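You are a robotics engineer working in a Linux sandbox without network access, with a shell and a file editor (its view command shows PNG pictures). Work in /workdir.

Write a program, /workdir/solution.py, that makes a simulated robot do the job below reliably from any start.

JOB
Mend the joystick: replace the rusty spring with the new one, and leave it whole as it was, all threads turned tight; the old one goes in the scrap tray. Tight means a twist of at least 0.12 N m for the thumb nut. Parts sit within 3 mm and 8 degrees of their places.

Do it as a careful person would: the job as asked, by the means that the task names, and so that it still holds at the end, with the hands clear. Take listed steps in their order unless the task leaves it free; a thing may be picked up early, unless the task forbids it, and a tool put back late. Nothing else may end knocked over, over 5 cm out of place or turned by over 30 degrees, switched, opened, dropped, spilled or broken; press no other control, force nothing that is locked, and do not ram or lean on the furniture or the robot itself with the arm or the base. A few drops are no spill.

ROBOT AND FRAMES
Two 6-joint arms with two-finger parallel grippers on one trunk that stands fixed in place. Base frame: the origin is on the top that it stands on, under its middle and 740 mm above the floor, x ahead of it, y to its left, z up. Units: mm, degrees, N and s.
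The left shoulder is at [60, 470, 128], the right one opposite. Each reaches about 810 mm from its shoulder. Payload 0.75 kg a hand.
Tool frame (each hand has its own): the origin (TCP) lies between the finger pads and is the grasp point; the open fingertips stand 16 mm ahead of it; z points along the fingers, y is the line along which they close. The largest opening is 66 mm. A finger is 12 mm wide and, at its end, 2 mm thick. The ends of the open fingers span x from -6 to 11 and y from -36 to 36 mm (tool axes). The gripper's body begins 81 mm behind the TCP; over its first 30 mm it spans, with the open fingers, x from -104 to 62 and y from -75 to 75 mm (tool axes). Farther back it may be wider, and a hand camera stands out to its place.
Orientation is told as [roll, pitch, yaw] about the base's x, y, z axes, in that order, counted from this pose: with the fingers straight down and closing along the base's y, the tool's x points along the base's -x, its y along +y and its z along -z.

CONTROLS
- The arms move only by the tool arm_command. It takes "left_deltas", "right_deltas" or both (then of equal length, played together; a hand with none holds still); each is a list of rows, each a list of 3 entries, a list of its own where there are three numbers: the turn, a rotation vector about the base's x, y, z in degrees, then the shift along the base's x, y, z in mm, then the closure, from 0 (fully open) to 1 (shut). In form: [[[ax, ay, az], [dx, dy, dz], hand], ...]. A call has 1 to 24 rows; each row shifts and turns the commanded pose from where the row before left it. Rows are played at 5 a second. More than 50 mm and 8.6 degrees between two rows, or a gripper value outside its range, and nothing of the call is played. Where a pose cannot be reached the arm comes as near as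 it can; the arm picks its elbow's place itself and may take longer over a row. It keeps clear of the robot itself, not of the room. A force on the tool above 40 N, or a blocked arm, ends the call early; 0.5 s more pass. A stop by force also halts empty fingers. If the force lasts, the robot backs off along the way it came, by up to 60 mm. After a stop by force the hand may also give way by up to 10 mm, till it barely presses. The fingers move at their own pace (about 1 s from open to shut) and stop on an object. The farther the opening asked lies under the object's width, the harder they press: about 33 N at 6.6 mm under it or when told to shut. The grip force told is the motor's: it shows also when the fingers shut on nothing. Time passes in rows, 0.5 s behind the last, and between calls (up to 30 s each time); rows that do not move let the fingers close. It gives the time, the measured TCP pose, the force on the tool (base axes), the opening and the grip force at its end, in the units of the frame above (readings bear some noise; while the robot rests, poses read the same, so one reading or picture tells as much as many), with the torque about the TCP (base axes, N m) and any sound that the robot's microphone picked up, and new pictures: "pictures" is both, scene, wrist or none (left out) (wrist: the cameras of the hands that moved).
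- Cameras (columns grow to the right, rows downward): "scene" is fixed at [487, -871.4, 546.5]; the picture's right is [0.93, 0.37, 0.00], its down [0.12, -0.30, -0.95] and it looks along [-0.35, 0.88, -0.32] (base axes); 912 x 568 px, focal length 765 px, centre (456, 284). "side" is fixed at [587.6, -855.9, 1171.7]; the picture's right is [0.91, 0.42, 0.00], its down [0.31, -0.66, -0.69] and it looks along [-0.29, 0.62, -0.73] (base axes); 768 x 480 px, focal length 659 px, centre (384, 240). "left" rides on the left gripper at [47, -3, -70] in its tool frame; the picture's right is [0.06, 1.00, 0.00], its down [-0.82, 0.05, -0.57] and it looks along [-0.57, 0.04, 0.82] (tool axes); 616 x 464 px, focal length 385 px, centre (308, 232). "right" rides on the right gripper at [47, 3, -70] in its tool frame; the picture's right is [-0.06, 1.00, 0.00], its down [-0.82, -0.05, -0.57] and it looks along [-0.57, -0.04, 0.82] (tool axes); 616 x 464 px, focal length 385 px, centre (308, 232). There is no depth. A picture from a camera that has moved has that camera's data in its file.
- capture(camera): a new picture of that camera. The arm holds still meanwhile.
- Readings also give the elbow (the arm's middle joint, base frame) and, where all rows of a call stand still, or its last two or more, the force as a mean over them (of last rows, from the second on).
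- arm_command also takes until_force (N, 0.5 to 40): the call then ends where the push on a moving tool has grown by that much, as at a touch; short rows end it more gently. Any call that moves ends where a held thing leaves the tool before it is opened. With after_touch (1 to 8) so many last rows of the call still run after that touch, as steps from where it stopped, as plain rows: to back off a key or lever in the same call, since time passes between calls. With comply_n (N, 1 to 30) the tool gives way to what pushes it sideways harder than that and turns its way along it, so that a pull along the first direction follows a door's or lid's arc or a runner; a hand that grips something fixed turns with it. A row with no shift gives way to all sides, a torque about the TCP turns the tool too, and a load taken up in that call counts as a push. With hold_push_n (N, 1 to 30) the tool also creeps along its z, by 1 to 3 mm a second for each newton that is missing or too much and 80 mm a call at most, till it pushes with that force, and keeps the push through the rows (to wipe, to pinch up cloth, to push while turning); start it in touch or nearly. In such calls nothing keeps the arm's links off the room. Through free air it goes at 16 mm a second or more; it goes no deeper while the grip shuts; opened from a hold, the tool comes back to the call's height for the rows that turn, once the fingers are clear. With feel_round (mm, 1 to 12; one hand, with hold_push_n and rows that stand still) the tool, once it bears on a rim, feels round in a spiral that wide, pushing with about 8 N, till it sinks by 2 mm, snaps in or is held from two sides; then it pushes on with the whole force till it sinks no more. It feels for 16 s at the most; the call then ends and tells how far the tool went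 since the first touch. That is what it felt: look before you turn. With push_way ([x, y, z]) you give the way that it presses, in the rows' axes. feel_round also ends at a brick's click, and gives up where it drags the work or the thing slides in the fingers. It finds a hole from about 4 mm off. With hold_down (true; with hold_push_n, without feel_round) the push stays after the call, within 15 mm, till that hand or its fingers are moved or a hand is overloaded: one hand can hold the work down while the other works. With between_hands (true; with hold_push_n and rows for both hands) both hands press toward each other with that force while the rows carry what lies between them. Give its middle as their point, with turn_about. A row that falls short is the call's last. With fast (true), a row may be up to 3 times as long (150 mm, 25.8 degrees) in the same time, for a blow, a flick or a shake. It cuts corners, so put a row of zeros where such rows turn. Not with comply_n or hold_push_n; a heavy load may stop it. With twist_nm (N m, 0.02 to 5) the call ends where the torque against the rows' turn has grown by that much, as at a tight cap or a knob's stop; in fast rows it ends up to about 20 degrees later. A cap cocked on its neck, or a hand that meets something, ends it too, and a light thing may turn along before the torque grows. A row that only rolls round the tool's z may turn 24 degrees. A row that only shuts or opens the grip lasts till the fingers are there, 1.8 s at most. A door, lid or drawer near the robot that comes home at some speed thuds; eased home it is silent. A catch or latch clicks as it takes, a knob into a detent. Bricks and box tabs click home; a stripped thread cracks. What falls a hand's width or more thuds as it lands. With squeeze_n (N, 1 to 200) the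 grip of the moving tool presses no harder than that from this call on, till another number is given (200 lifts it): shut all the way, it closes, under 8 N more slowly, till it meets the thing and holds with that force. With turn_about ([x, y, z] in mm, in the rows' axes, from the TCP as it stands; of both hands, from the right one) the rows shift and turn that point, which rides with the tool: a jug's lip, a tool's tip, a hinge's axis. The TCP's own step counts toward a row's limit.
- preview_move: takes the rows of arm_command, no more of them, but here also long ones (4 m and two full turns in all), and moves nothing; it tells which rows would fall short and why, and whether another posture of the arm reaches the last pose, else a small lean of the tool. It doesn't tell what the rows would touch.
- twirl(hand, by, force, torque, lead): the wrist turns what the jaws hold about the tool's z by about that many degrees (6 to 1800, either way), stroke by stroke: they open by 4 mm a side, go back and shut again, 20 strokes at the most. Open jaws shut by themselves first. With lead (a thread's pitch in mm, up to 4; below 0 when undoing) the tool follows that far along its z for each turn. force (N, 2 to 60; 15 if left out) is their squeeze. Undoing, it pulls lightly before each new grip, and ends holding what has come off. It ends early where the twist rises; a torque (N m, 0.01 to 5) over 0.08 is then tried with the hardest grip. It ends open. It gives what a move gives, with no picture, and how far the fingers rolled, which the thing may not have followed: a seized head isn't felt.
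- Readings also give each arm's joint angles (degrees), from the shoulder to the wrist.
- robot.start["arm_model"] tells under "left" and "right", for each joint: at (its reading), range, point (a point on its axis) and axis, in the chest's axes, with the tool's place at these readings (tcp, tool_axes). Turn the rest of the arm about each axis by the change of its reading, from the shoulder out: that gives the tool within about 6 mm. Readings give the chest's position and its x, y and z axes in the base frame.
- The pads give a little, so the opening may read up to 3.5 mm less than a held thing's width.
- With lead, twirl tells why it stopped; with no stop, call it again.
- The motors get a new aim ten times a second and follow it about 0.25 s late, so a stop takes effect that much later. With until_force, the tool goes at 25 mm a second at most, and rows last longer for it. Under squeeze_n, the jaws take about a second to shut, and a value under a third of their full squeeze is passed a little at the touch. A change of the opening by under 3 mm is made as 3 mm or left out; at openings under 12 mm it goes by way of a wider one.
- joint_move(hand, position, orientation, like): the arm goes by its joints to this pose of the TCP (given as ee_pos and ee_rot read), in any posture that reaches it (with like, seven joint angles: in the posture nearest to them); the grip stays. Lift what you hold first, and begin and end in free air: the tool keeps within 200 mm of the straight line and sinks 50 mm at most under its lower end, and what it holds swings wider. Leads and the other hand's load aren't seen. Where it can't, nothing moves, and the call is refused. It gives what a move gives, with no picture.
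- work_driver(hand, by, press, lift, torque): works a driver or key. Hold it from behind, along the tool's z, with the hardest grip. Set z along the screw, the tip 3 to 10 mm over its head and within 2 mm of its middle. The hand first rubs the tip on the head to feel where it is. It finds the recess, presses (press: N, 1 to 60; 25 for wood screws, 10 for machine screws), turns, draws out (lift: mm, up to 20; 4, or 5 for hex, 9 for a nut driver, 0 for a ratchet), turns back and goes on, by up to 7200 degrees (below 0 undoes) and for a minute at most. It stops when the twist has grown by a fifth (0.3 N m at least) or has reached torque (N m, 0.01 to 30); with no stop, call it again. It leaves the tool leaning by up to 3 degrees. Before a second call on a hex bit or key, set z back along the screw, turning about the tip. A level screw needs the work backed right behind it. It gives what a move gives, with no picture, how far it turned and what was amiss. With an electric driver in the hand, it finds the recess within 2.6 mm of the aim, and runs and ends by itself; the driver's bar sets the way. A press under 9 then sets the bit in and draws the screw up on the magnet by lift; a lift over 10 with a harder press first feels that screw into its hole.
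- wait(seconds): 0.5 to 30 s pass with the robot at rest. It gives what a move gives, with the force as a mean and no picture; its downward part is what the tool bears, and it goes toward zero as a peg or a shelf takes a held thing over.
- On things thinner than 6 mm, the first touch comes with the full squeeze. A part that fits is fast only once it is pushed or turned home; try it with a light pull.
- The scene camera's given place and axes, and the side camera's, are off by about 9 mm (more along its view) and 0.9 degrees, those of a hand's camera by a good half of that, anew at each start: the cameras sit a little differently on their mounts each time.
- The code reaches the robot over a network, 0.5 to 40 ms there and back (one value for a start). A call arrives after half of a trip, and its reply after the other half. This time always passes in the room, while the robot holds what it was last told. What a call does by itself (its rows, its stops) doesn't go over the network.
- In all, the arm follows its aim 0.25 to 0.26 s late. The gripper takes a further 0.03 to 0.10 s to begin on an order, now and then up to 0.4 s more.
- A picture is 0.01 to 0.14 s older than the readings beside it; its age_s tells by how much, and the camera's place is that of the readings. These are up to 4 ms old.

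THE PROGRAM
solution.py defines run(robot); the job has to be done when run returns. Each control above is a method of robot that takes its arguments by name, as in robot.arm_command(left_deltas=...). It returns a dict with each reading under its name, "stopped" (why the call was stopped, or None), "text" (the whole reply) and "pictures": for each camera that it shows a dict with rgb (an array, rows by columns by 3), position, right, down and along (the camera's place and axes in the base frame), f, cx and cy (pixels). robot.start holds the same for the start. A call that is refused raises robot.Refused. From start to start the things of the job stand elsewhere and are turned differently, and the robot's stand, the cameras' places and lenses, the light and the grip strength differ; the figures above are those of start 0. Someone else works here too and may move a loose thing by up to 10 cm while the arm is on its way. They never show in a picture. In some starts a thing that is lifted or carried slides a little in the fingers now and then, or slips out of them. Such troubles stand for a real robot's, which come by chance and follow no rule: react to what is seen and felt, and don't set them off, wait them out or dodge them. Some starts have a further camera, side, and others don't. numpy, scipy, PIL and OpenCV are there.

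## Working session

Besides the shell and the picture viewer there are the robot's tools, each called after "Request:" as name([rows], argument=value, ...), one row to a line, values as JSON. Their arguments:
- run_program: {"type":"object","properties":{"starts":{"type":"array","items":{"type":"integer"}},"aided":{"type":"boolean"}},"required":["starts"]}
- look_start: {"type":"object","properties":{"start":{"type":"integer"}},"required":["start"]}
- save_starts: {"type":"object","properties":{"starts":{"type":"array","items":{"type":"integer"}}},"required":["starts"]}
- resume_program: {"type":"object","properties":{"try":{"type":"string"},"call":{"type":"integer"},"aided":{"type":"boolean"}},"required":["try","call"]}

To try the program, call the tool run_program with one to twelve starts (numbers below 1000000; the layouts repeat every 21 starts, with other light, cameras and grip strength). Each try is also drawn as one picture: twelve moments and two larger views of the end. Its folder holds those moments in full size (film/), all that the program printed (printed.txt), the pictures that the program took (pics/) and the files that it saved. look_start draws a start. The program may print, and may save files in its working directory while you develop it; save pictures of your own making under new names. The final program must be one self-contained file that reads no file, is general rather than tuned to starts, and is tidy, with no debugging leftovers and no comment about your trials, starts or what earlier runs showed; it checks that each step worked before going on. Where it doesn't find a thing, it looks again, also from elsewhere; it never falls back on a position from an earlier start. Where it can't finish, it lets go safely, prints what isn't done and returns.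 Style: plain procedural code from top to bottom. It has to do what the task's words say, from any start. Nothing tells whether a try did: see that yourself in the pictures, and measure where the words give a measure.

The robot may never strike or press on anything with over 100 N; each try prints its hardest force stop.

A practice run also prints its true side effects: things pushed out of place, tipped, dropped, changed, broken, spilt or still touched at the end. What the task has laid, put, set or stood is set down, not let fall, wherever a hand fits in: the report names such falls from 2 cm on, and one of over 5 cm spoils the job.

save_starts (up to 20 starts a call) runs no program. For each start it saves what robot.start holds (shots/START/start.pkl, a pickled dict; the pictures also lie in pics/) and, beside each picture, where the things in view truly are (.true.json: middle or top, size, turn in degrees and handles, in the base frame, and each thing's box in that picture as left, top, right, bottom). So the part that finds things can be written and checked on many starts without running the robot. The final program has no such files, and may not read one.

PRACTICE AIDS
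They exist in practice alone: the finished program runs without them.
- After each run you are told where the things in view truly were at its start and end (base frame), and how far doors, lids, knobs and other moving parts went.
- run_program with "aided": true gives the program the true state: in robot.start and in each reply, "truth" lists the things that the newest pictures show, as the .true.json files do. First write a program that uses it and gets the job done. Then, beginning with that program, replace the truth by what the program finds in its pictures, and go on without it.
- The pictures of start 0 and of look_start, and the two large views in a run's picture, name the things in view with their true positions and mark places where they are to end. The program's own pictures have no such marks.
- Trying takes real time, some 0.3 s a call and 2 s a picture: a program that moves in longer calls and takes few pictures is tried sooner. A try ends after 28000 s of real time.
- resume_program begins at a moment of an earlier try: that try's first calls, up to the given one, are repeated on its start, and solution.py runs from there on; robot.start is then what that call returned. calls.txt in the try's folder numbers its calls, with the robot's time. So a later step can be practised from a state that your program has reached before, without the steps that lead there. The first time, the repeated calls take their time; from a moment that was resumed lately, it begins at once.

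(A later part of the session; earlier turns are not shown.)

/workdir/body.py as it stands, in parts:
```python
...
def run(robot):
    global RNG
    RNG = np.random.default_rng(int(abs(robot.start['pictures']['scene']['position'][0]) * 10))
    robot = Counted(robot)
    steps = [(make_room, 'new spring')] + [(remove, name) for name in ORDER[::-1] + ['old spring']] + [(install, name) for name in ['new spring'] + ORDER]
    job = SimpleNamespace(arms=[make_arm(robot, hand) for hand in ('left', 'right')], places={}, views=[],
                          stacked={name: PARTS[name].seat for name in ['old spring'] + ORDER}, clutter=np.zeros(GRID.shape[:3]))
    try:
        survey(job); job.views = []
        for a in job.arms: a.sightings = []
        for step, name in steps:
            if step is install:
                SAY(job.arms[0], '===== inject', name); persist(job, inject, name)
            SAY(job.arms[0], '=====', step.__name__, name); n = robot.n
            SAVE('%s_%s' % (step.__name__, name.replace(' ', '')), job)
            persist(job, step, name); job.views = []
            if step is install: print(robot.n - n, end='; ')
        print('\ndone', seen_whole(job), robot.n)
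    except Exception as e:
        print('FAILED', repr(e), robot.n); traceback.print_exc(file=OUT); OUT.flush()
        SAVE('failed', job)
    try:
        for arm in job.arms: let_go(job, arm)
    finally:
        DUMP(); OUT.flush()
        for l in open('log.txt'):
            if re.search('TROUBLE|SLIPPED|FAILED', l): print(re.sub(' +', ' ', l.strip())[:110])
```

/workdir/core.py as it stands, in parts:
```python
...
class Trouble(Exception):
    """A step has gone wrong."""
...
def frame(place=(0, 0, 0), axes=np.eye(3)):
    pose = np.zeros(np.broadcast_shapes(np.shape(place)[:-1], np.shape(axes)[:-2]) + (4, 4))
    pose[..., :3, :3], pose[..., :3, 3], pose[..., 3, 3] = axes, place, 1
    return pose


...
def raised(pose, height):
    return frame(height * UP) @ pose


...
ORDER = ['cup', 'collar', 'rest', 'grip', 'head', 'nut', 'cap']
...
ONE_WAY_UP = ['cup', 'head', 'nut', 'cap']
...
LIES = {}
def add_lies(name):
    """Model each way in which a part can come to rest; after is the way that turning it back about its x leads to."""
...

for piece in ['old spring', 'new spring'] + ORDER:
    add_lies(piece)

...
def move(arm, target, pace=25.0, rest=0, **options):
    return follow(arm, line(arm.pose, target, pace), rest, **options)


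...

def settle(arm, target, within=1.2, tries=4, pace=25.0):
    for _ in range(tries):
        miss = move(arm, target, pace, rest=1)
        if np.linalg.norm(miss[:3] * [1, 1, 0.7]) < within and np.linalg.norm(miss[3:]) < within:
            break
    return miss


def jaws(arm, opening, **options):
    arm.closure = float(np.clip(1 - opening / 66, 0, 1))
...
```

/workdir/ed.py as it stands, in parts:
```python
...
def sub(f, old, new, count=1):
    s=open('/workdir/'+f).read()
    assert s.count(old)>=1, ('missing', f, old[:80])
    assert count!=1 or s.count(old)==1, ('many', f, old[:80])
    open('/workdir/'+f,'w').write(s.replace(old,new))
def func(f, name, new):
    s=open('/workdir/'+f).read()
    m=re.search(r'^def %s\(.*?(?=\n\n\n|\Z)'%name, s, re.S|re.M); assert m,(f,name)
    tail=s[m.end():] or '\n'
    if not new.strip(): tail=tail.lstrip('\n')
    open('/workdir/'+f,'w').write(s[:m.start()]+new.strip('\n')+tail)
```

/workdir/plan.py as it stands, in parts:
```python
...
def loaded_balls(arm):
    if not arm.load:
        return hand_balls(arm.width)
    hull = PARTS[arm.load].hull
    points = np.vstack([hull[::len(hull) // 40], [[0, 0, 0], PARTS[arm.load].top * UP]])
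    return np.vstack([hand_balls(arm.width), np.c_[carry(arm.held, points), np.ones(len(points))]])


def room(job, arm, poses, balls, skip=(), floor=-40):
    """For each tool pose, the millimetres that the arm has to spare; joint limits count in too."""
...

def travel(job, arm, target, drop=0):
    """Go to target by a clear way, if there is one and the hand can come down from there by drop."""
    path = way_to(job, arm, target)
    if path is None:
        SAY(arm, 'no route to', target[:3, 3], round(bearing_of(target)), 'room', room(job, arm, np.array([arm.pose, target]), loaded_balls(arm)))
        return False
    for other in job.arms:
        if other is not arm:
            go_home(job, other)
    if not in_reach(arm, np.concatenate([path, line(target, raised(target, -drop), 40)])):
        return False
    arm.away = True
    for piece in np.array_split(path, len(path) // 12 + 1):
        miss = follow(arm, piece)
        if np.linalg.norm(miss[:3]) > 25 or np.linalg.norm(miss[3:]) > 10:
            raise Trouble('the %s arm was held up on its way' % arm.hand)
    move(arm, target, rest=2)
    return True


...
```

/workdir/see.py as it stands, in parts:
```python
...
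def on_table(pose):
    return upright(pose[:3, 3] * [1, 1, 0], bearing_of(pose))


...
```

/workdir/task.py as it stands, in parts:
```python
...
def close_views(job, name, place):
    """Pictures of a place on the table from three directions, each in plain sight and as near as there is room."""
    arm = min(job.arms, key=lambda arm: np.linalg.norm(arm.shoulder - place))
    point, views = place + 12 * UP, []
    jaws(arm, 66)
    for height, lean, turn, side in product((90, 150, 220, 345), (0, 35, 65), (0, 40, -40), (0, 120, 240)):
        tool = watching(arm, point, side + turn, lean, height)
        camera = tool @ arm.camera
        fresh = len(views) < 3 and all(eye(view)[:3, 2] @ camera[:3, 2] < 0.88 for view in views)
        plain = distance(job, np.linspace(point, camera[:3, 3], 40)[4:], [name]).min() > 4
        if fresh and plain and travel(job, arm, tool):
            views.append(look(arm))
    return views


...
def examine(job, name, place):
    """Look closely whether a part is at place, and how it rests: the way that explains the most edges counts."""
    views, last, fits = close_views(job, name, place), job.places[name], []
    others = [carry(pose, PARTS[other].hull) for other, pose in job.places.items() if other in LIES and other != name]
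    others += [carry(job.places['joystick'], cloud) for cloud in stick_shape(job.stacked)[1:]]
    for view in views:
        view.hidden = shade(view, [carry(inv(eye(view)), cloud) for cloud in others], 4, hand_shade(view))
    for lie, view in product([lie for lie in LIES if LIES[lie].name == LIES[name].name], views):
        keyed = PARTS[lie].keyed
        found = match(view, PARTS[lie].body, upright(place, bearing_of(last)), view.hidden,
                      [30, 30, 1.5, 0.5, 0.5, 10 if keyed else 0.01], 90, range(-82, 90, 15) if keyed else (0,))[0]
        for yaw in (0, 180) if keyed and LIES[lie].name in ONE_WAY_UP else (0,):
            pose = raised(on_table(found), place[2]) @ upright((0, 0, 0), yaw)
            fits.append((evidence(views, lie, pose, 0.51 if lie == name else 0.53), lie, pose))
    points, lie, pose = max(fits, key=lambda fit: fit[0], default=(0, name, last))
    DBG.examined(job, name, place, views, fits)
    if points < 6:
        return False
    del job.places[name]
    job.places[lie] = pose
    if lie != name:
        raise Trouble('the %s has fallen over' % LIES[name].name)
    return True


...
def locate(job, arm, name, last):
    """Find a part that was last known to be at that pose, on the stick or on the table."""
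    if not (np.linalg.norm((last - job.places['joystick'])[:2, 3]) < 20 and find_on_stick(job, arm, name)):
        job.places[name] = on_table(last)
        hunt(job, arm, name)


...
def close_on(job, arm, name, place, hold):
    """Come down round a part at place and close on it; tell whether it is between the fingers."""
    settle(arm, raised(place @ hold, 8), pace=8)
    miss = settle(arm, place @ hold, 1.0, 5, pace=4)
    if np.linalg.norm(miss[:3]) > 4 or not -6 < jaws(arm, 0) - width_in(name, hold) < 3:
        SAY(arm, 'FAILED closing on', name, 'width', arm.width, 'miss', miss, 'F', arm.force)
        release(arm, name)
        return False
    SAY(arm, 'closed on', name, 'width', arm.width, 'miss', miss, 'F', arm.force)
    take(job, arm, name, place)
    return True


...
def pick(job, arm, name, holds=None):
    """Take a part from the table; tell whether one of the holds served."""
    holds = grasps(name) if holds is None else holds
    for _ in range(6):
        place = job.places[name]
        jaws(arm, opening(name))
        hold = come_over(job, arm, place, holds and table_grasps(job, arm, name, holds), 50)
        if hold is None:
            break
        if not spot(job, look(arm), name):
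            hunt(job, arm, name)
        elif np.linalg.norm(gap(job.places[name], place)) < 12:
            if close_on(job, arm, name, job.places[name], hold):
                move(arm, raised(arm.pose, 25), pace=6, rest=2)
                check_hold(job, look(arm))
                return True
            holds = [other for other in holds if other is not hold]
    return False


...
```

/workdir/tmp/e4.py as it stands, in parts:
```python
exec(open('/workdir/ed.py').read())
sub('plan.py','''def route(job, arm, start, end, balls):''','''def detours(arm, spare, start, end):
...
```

```bash
cd /workdir && cat > tmp/e5.py <<'E'
exec(open('/workdir/ed.py').read())
func('core.py','settle','''def settle(arm, target, within=1.2, tries=4, pace=25.0):
    """Correct the hand's pose till it is near enough to target or bears on something."""
    for _ in range(tries):
        miss = move(arm, target, pace, rest=1)
        near = max(np.linalg.norm(miss[:3] * [1, 1, 0.7]), np.linalg.norm(miss[3:])) < within
        if near or arm.reply['stopped'] or arm.force[2] > 20:
            break
    return miss
''')
sub('plan.py','''def travel(job, arm, target, drop=0):''','''def shy_away(job, arm):
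    """Shift the hand a little toward where it has the most room."""
    tools = frame(list(product((-12, 0, 12), repeat=3))) @ arm.pose
    move(arm, tools[room(job, arm, tools, loaded_balls(arm), floor=0).argmax()], pace=5, rest=1)


def travel(job, arm, target, drop=0):''')
sub('plan.py','''> 10:
            raise Trouble('the %s arm was held up''','''> 10:
            shy_away(job, arm)
            raise Trouble('the %s arm was held up''')
sub('task.py','''        if fresh and plain and travel(job, arm, tool):''','''        if fresh and plain and room(job, arm, tool, loaded_balls(arm)) > 15 and travel(job, arm, tool):''')
sub('task.py','''    for lie, view in product([lie for lie in LIES if LIES[lie].name == LIES[name].name], views):
''','''    piece = LIES[name].name
    lies = [lie for lie in LIES if LIES[lie].name == piece and (piece in job.lost or 'upside down' not in lie)]
    for lie, view in product(lies, views):
''')
sub('task.py','if keyed and LIES[lie].name in ONE_WAY_UP','if keyed and piece in ONE_WAY_UP')
sub('task.py',"has fallen over' % LIES[name].name)","has fallen over' % piece)")
sub('task.py','''        job.places[name] = on_table(last)
''','''        job.places[name] = on_table(last)
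        job.lost.add(name)
''')
sub('task.py','''    settle(arm, raised(place @ hold, 8), pace=8)
    miss = settle(arm, place @ hold, 1.0, 5, pace=4)
''','''    miss = settle(arm, raised(place @ hold, 8), pace=8)
    if np.linalg.norm(miss[:3]) <= 4:
        miss = settle(arm, place @ hold, 1.0, 5, pace=4)
''')
sub('task.py','''            if close_on(job, arm, name, job.places[name], hold):
''','''            settle(arm, raised(job.places[name] @ hold, 24), 2.0, 2, pace=10)
            if close_on(job, arm, name, job.places[name], hold):
''')
sub('core.py','''for piece in ['old spring', 'new spring'] + ORDER:
    add_lies(piece)''','''for part_name in ['old spring', 'new spring'] + ORDER:
    add_lies(part_name)''')
for f in ('main.py','tmp/body_main.py','tmp/body_move.py','tmp/body_drop.py'):
    sub(f,'places={}, views=[],','places={}, views=[], lost=set(),')
E
python3 tmp/e5.py; cp tmp/body_drop.py body.py; sh mk.sh; python3 lint.py; grep -h -B3 -A14 "SLIPPED" runs/042_start50/log.txt | grep -v "no route" | sed 's/ t[0-9]*\]/]/; s/  */ /g' | cut -c1-120 | head -14
```

```text
unused local in PIC {'arm'}
undefined in travel {'RNG'}
unused local in run {'RNG'}
unused top ['make_room', 'install', 'seen_whole', 'LOAD'] dup {'travel'}
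[l c314 v43] up 247.1 [ 0. 0.3 -1.3 0.1 0. 0.1] F [-2.8 8.8 -6. ]
[l c315 v43] !! stopped in row 3 (left hand): the held thing left the tool; the commanded pose is now the measured o [] 
[l c315 v43] TROUBLE the head slipped out of the fingers
[l c315 v43] SLIPPED head [151.7 100.6 259. ] width 0.0
[l c323 v44] stick 349 [0.77, 0.77] [-0.8 0.1 -0.8 -0. 0.1 0.1]
[l c323 v44] on stick? head 188 [0.92, 0.97] [ 0.2 -0. -0.3 -0. -0.1 0.5]
[l c329 v45] stick 267 [0.92, 0.92] [ 0.7 0. -0.7 0.1 0.1 -0. ]
[l c332 v46] stick 364 [0.88, 0.88] [ 0.1 0.1 -0. 0. 0.1 0.1]
[l c341 v46] closed on head width 42.8 miss [ 1. 0.8 -0.3 0.4 -0.3 0.2] F [ 0.1 -0.3 1.6]
[l c342 v46] pull 1.6 lead [ 0.7 -4.8 3.6] F [-1.2 5.2 -5.6]
[l c343 v46] pull 4.6 lead [ 0.6 -4.5 3.9] F [-2.2 6.1 -5.4]
[l c344 v46] pull 8.3 lead [ 0.6 -4.4 3.4] F [-1. 6. -5.3]
[l c346 v47] hold head [0.81, 0.8] [-0.2 -0.1 -0. 0.3 0. -0.1]
[l c346 v47] stick 151 [0.99, 0.99] [-0. -0.1 -0.3 0.1 0. -0. ]
```

Request:
run_program(starts=[60,72,61,62], aided=true)

```text
start 60: the program ran to its end; ended at 1360 s after 927 calls; force stops 0; side effects: none; picture: runs/044_start60/film.png
truly, at the start (base frame, mm): new spring middle [23.0, 336.0, 15.0], turned -165.0 degrees; spring cup middle [150.0, 100.0, 88.0], turned -90.0 degrees; spacer collar middle [150.0, 100.0, 104.0], turned -90.0 degrees; hand rest middle [150.0, 100.0, 120.0], turned -90.0 degrees; rubber grip middle [150.0, 100.0, 158.0], turned -90.0 degrees; stick head middle [148.0, 100.0, 204.0], turned -90.0 degrees; thumb nut middle [150.0, 100.0, 229.0], turned -90.0 degrees; end cap middle [150.0, 100.0, 246.0], turned -90.0 degrees; rusty spring middle [150.0, 100.0, 65.0], turned -90.0 degrees; scrap top [80.0, -200.0, 4.0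], turned -90.0 degrees; joystick leaflet middle [418.0, 413.0, 133.0], turned -78.0 degrees; pliers middle [453.0, -443.0, 8.0], turned -75.0 degrees; joystick base middle [150.0, 100.0, 123.0], turned -90.0 degrees; torch middle [600.0, -400.0, 22.0], turned -100.0 degrees
truly, at the end (base frame, mm): 
drop cap [206.  91. 239.] -> ([210.0, 91.0, 44.0], 'tilt', 0, 'yaw', -88.0) ok ([210.0, 91.0, 44.0], 'tilt', 0, 'yaw', -88.0) -167 120
drop nut [304. 118.  82.] -> ([289.0, 167.0, 8.0], 'tilt', 180, 'yaw', -89.0) ok ([289.0, 167.0, 8.0], 'tilt', 180, 'yaw', -89.0) -149 134
drop head [254. 283. 248.] -> ([258.0, 286.0, 16.0], 'tilt', 0, 'yaw', 177.0) ok ([258.0, 286.0, 16.0], 'tilt', 0, 'yaw', 177.0) 176 62
drop grip [146. 269.  97.] -> ([149.0, 272.0, 30.0], 'tilt', 0, 'yaw', -159.0) ok ([149.0, 272.0, 30.0], 'tilt', 0, 'yaw', -159.0) -160 63
drop rest [231. 108. 295.] -> ([369.0, 115.0, 8.0], 'tilt', 180, 'yaw', -31.0) ok ([369.0, 115.0, 8.0], 'tilt', 180, 'yaw', -31.0) 149 64
drop collar [402.  48.  76.] -> ([388.0, -28.0, 8.0], 'tilt', 180, 'yaw', 170.0) ok ([388.0, -28.0, 8.0], 'tilt', 180, 'yaw', 170.0) 135 73
drop cup [159.  34. 263.] -> ([164.0, 34.0, 44.0], 'tilt', 0, 'yaw', -76.0) ok ([164.0, 34.0, 44.0], 'tilt', 0, 'yaw', -76.0) -76 119
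drop old spring [161.  74. 229.] -> ([225.0, -34.0, 15.0], 'tilt', 90, 'yaw', -99.0) ok None -90 159

start 72: the program ran to its end; ended at 2023 s after 1296 calls; force stops 0; side effects: fs rest is still touched; fs rusty was dropped, not set down; picture: runs/044_start72/film.png
truly, at the start (base frame, mm): new spring middle [265.0, -185.0, 15.0], turned 167.0 degrees; spring cup middle [150.0, 100.0, 88.0], turned 90.0 degrees; hand rest middle [150.0, 100.0, 120.0], turned 90.0 degrees; rubber grip middle [150.0, 100.0, 158.0], turned 90.0 degrees; stick head middle [152.0, 100.0, 204.0], turned 90.0 degrees; thumb nut middle [150.0, 100.0, 229.0], turned 90.0 degrees; end cap middle [150.0, 100.0, 246.0], turned 90.0 degrees; rusty spring middle [150.0, 100.0, 65.0], turned 90.0 degrees; scrap top [220.0, 400.0, 4.0], turned 90.0 degrees; scrap tray middle [220.0, 400.0, 13.0], turned 90.0 degrees
truly, at the end (base frame, mm): new spring middle [265.0, -185.0, 15.0], turned 167.0 degrees; spring cup middle [93.0, 103.0, 44.0], turned 66.0 degrees; spacer collar middle [57.0, 78.0, 8.0], turned 10.0 degrees; hand rest middle [56.0, 32.0, 51.0], turned -141.0 degrees; rubber grip middle [276.0, 251.0, 30.0], turned -101.0 degrees; stick head middle [267.0, 129.0, 16.0], turned 85.0 degrees; thumb nut middle [277.0, 173.0, 8.0], turned 43.0 degrees; end cap middle [257.0, 88.0, 8.0], turned 45.0 degrees; rusty spring middle [256.0, 371.0, 19.0], turned 174.0 degrees; scrap top [220.0, 399.0, 4.0], turned 90.0 degrees; scrap tray middle [220.0, 399.0, 13.0], turned 90.0 degrees
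drop cap [237.  93. 232.] -> ([257.0, 88.0, 8.0], 'tilt', 0, 'yaw', 45.0) ok ([257.0, 88.0, 8.0], 'tilt', 0, 'yaw', 45.0) -154 66
drop nut [200.  86. 252.] -> ([275.0, -145.0, 11.0], 'tilt', 90, 'yaw', 133.0) ok ([275.0, 162.0, 8.0], 'tilt', 0, 'yaw', 89.0) 120 226
drop head [260. 133. 183.] -> ([267.0, 129.0, 16.0], 'tilt', 0, 'yaw', 85.0) ok ([267.0, 129.0, 16.0], 'tilt', 0, 'yaw', 85.0) 85 58
drop grip [266.  47. 142.] -> ([250.0, -12.0, 20.0], 'tilt', 90, 'yaw', -85.0) ok ([276.0, 251.0, 30.0], 'tilt', 0, 'yaw', -101.0) 79 155
drop rest [106. 112. 269.] -> ([55.0, 32.0, 51.0], 'tilt', 165, 'yaw', -139.0) ok ([56.0, 32.0, 51.0], 'tilt', 166, 'yaw', -140.0) 81 288
drop collar [ 44. 181. 193.] -> ([57.0, 78.0, 8.0], 'tilt', 180, 'yaw', 10.0) ok ([57.0, 78.0, 8.0], 'tilt', 180, 'yaw', 10.0) -152 63
drop cup [111. 115. 273.] -> ([93.0, 103.0, 44.0], 'tilt', 0, 'yaw', 66.0) ok ([93.0, 103.0, 44.0], 'tilt', 0, 'yaw', 66.0) -103 181
drop old spring [245. 361. 109.] -> ([256.0, 371.0, 19.0], 'tilt', 90, 'yaw', 174.0) FAILED KeyError('old spring') 127

start 61: the program ran to its end; ended at 2240 s after 1499 calls; force stops 0; side effects: fs rusty was dropped, not set down; picture: runs/044_start61/film.png
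truly, at the start (base frame, mm): new spring middle [33.0, 142.0, 15.0], turned 7.0 degrees; spring cup middle [150.0, 100.0, 88.0], turned -90.0 degrees; spacer collar middle [150.0, 100.0, 104.0], turned -90.0 degrees; hand rest middle [150.0, 100.0, 120.0], turned -90.0 degrees; rubber grip middle [150.0, 100.0, 158.0], turned -90.0 degrees; stick head middle [148.0, 100.0, 204.0], turned -90.0 degrees; thumb nut middle [150.0, 100.0, 229.0], turned -90.0 degrees; end cap middle [150.0, 100.0, 246.0], turned -90.0 degrees; rusty spring middle [150.0, 100.0, 65.0], turned -90.0 degrees; joystick leaflet middle [423.0, 465.0, 133.0], turned -94.0 degrees; pliers middle [453.0, -443.0, 8.0], turned -75.0 degrees; torch middle [600.0, -400.0, 22.0], turned -100.0 degrees; joystick base middle [150.0, 100.0, 123.0], turned -90.0 degrees
truly, at the end (base frame, mm): new spring middle [33.0, 142.0, 15.0], turned 7.0 degrees; spring cup middle [406.0, 210.0, 8.0], turned 34.0 degrees; spacer collar middle [281.0, -32.0, 8.0], turned -24.0 degrees; hand rest middle [274.0, 248.0, 8.0], turned 125.0 degrees; rubber grip middle [155.0, 160.0, 59.0], turned -88.0 degrees; stick head middle [191.0, 271.0, 16.0], turned -140.0 degrees; thumb nut middle [193.0, 182.0, 44.0], turned -167.0 degrees; end cap middle [306.0, 72.0, 8.0], turned -83.0 degrees; rusty spring middle [83.0, -179.0, 19.0], turned -51.0 degrees; scrap top [80.0, -200.0, 4.0], turned -90.0 degrees; joystick leaflet middle [423.0, 465.0, 133.0], turned -94.0 degrees; pliers middle [453.0, -443.0, 8.0], turned -75.0 degrees
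drop cap [315.  91. 120.] -> ([306.0, 72.0, 8.0], 'tilt', 0, 'yaw', -83.0) ok ([306.0, 72.0, 8.0], 'tilt', 0, 'yaw', -83.0) -160 68
drop nut [190. 183. 260.] -> ([193.0, 181.0, 44.0], 'tilt', 0, 'yaw', -167.0) ok ([193.0, 181.0, 44.0], 'tilt', 0, 'yaw', -167.0) -80 157
drop head [187. 270. 210.] -> ([191.0, 271.0, 16.0], 'tilt', 0, 'yaw', -140.0) ok ([191.0, 271.0, 16.0], 'tilt', 0, 'yaw', -140.0) -139 57
drop grip [105. 152. 265.] -> ([155.0, 160.0, 59.0], 'tilt', 90, 'yaw', -88.0) FAILED Trouble('the grip on side 2 is not to be found') 702
drop rest [181.  89. 304.] -> ([274.0, 248.0, 8.0], 'tilt', 0, 'yaw', 125.0) ok ([274.0, 248.0, 8.0], 'tilt', 0, 'yaw', 125.0) -54 60
drop collar [276. -25. 178.] -> ([281.0, -32.0, 8.0], 'tilt', 0, 'yaw', -24.0) ok ([281.0, -32.0, 8.0], 'tilt', 0, 'yaw', -24.0) -45 65
drop cup [279. 156. 147.] -> ([282.0, 157.0, 8.0], 'tilt', 180, 'yaw', 149.0) ok ([406.0, 210.0, 8.0], 'tilt', 0, 'yaw', 34.0) -40 167
drop old spring [  89. -196.  123.] -> ([83.0, -179.0, 19.0], 'tilt', 0, 'yaw', -51.0) ok ([83.0, -179.0, 19.0], 'tilt', 0, 'yaw', -51.0) -88 86

start 62: the program ran to its end; ended at 1918 s after 1278 calls; force stops 0; side effects: none; picture: runs/044_start62/film.png
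truly, at the start (base frame, mm): new spring middle [196.0, 292.0, 15.0], turned -113.0 degrees; spring cup middle [150.0, 100.0, 88.0], turned -90.0 degrees; spacer collar middle [150.0, 100.0, 104.0], turned -90.0 degrees; hand rest middle [150.0, 100.0, 120.0], turned -90.0 degrees; rubber grip middle [150.0, 100.0, 158.0], turned -90.0 degrees; stick head middle [148.0, 100.0, 204.0], turned -90.0 degrees; thumb nut middle [150.0, 100.0, 229.0], turned -90.0 degrees; end cap middle [150.0, 100.0, 246.0], turned -90.0 degrees; rusty spring middle [150.0, 100.0, 65.0], turned -90.0 degrees; scrap top [80.0, -200.0, 4.0], turned -90.0 degrees; joystick leaflet middle [397.0, 443.0, 133.0], turned -76.0 degrees; pliers middle [453.0, -443.0, 8.0], turned -75.0 degrees; joystick base middle [150.0, 100.0, 123.0], turned -90.0 degrees; torch middle [600.0, -400.0, 22.0], turned -100.0 degrees
truly, at the end (base frame, mm): 
drop cap [212.  83. 223.] -> ([211.0, 78.0, 44.0], 'tilt', 0, 'yaw', -61.0) ok ([211.0, 78.0, 44.0], 'tilt', 0, 'yaw', -61.0) -138 124
drop nut [181.  91. 279.] -> ([369.0, 91.0, 11.0], 'tilt', 90, 'yaw', -81.0) ok ([23.0, 217.0, 8.0], 'tilt', 0, 'yaw', -146.0) -40 257
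drop head [142. 125. 272.] -> ([311.0, 275.0, 26.0], 'tilt', 90, 'yaw', 112.0) ok ([436.0, 36.0, 16.0], 'tilt', 0, 'yaw', -80.0) -80 130
drop grip [139.  17. 202.] -> ([139.0, 17.0, 66.0], 'tilt', 0, 'yaw', -111.0) ok ([114.0, 270.0, 30.0], 'tilt', 0, 'yaw', 160.0) 159 196
drop rest [177. -26. 210.] -> ([167.0, -22.0, 8.0], 'tilt', 0, 'yaw', -68.0) ok ([167.0, -22.0, 8.0], 'tilt', 0, 'yaw', -68.0) -69 66
drop collar [214. -54. 148.] -> ([217.0, -54.0, 14.0], 'tilt', 90, 'yaw', -131.0) ok ([188.0, -141.0, 8.0], 'tilt', 0, 'yaw', 41.0) 120 123
drop cup [291.   2.  51.] -> ([289.0, 22.0, 8.0], 'tilt', 0, 'yaw', -40.0) ok ([289.0, 22.0, 8.0], 'tilt', 0, 'yaw', -40.0) -40 67
drop old spring [155.  78. 269.] -> ([152.0, -146.0, 15.0], 'tilt', 90, 'yaw', 169.0) ok None -89 182
```

```bash
cd /workdir && ls && wc -l core.py plan.py see.py task.py main.py dbg.py tmp/body_main.py && cat mk.sh
```

```text
body.py
common.py
core.py
dbg.py
dev.py
ed.py
fing.py
fit2.py
kin.py
lay.py
lg.sh
lint.py
main.py
mk.sh
mont.py
off.py
old
ov.py
ov_old.py
pics
plan.py
runs
see.py
shape.py
shots
solution.py
start0
t1.py
t2.py
t3.py
t4.py
task.py
tmp
vis.py
  544 core.py
  299 plan.py
  191 see.py
  744 task.py
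   20 main.py
   59 dbg.py
   32 tmp/body_main.py
 1889 total
cat core.py plan.py see.py task.py dbg.py body.py > solution.py
```

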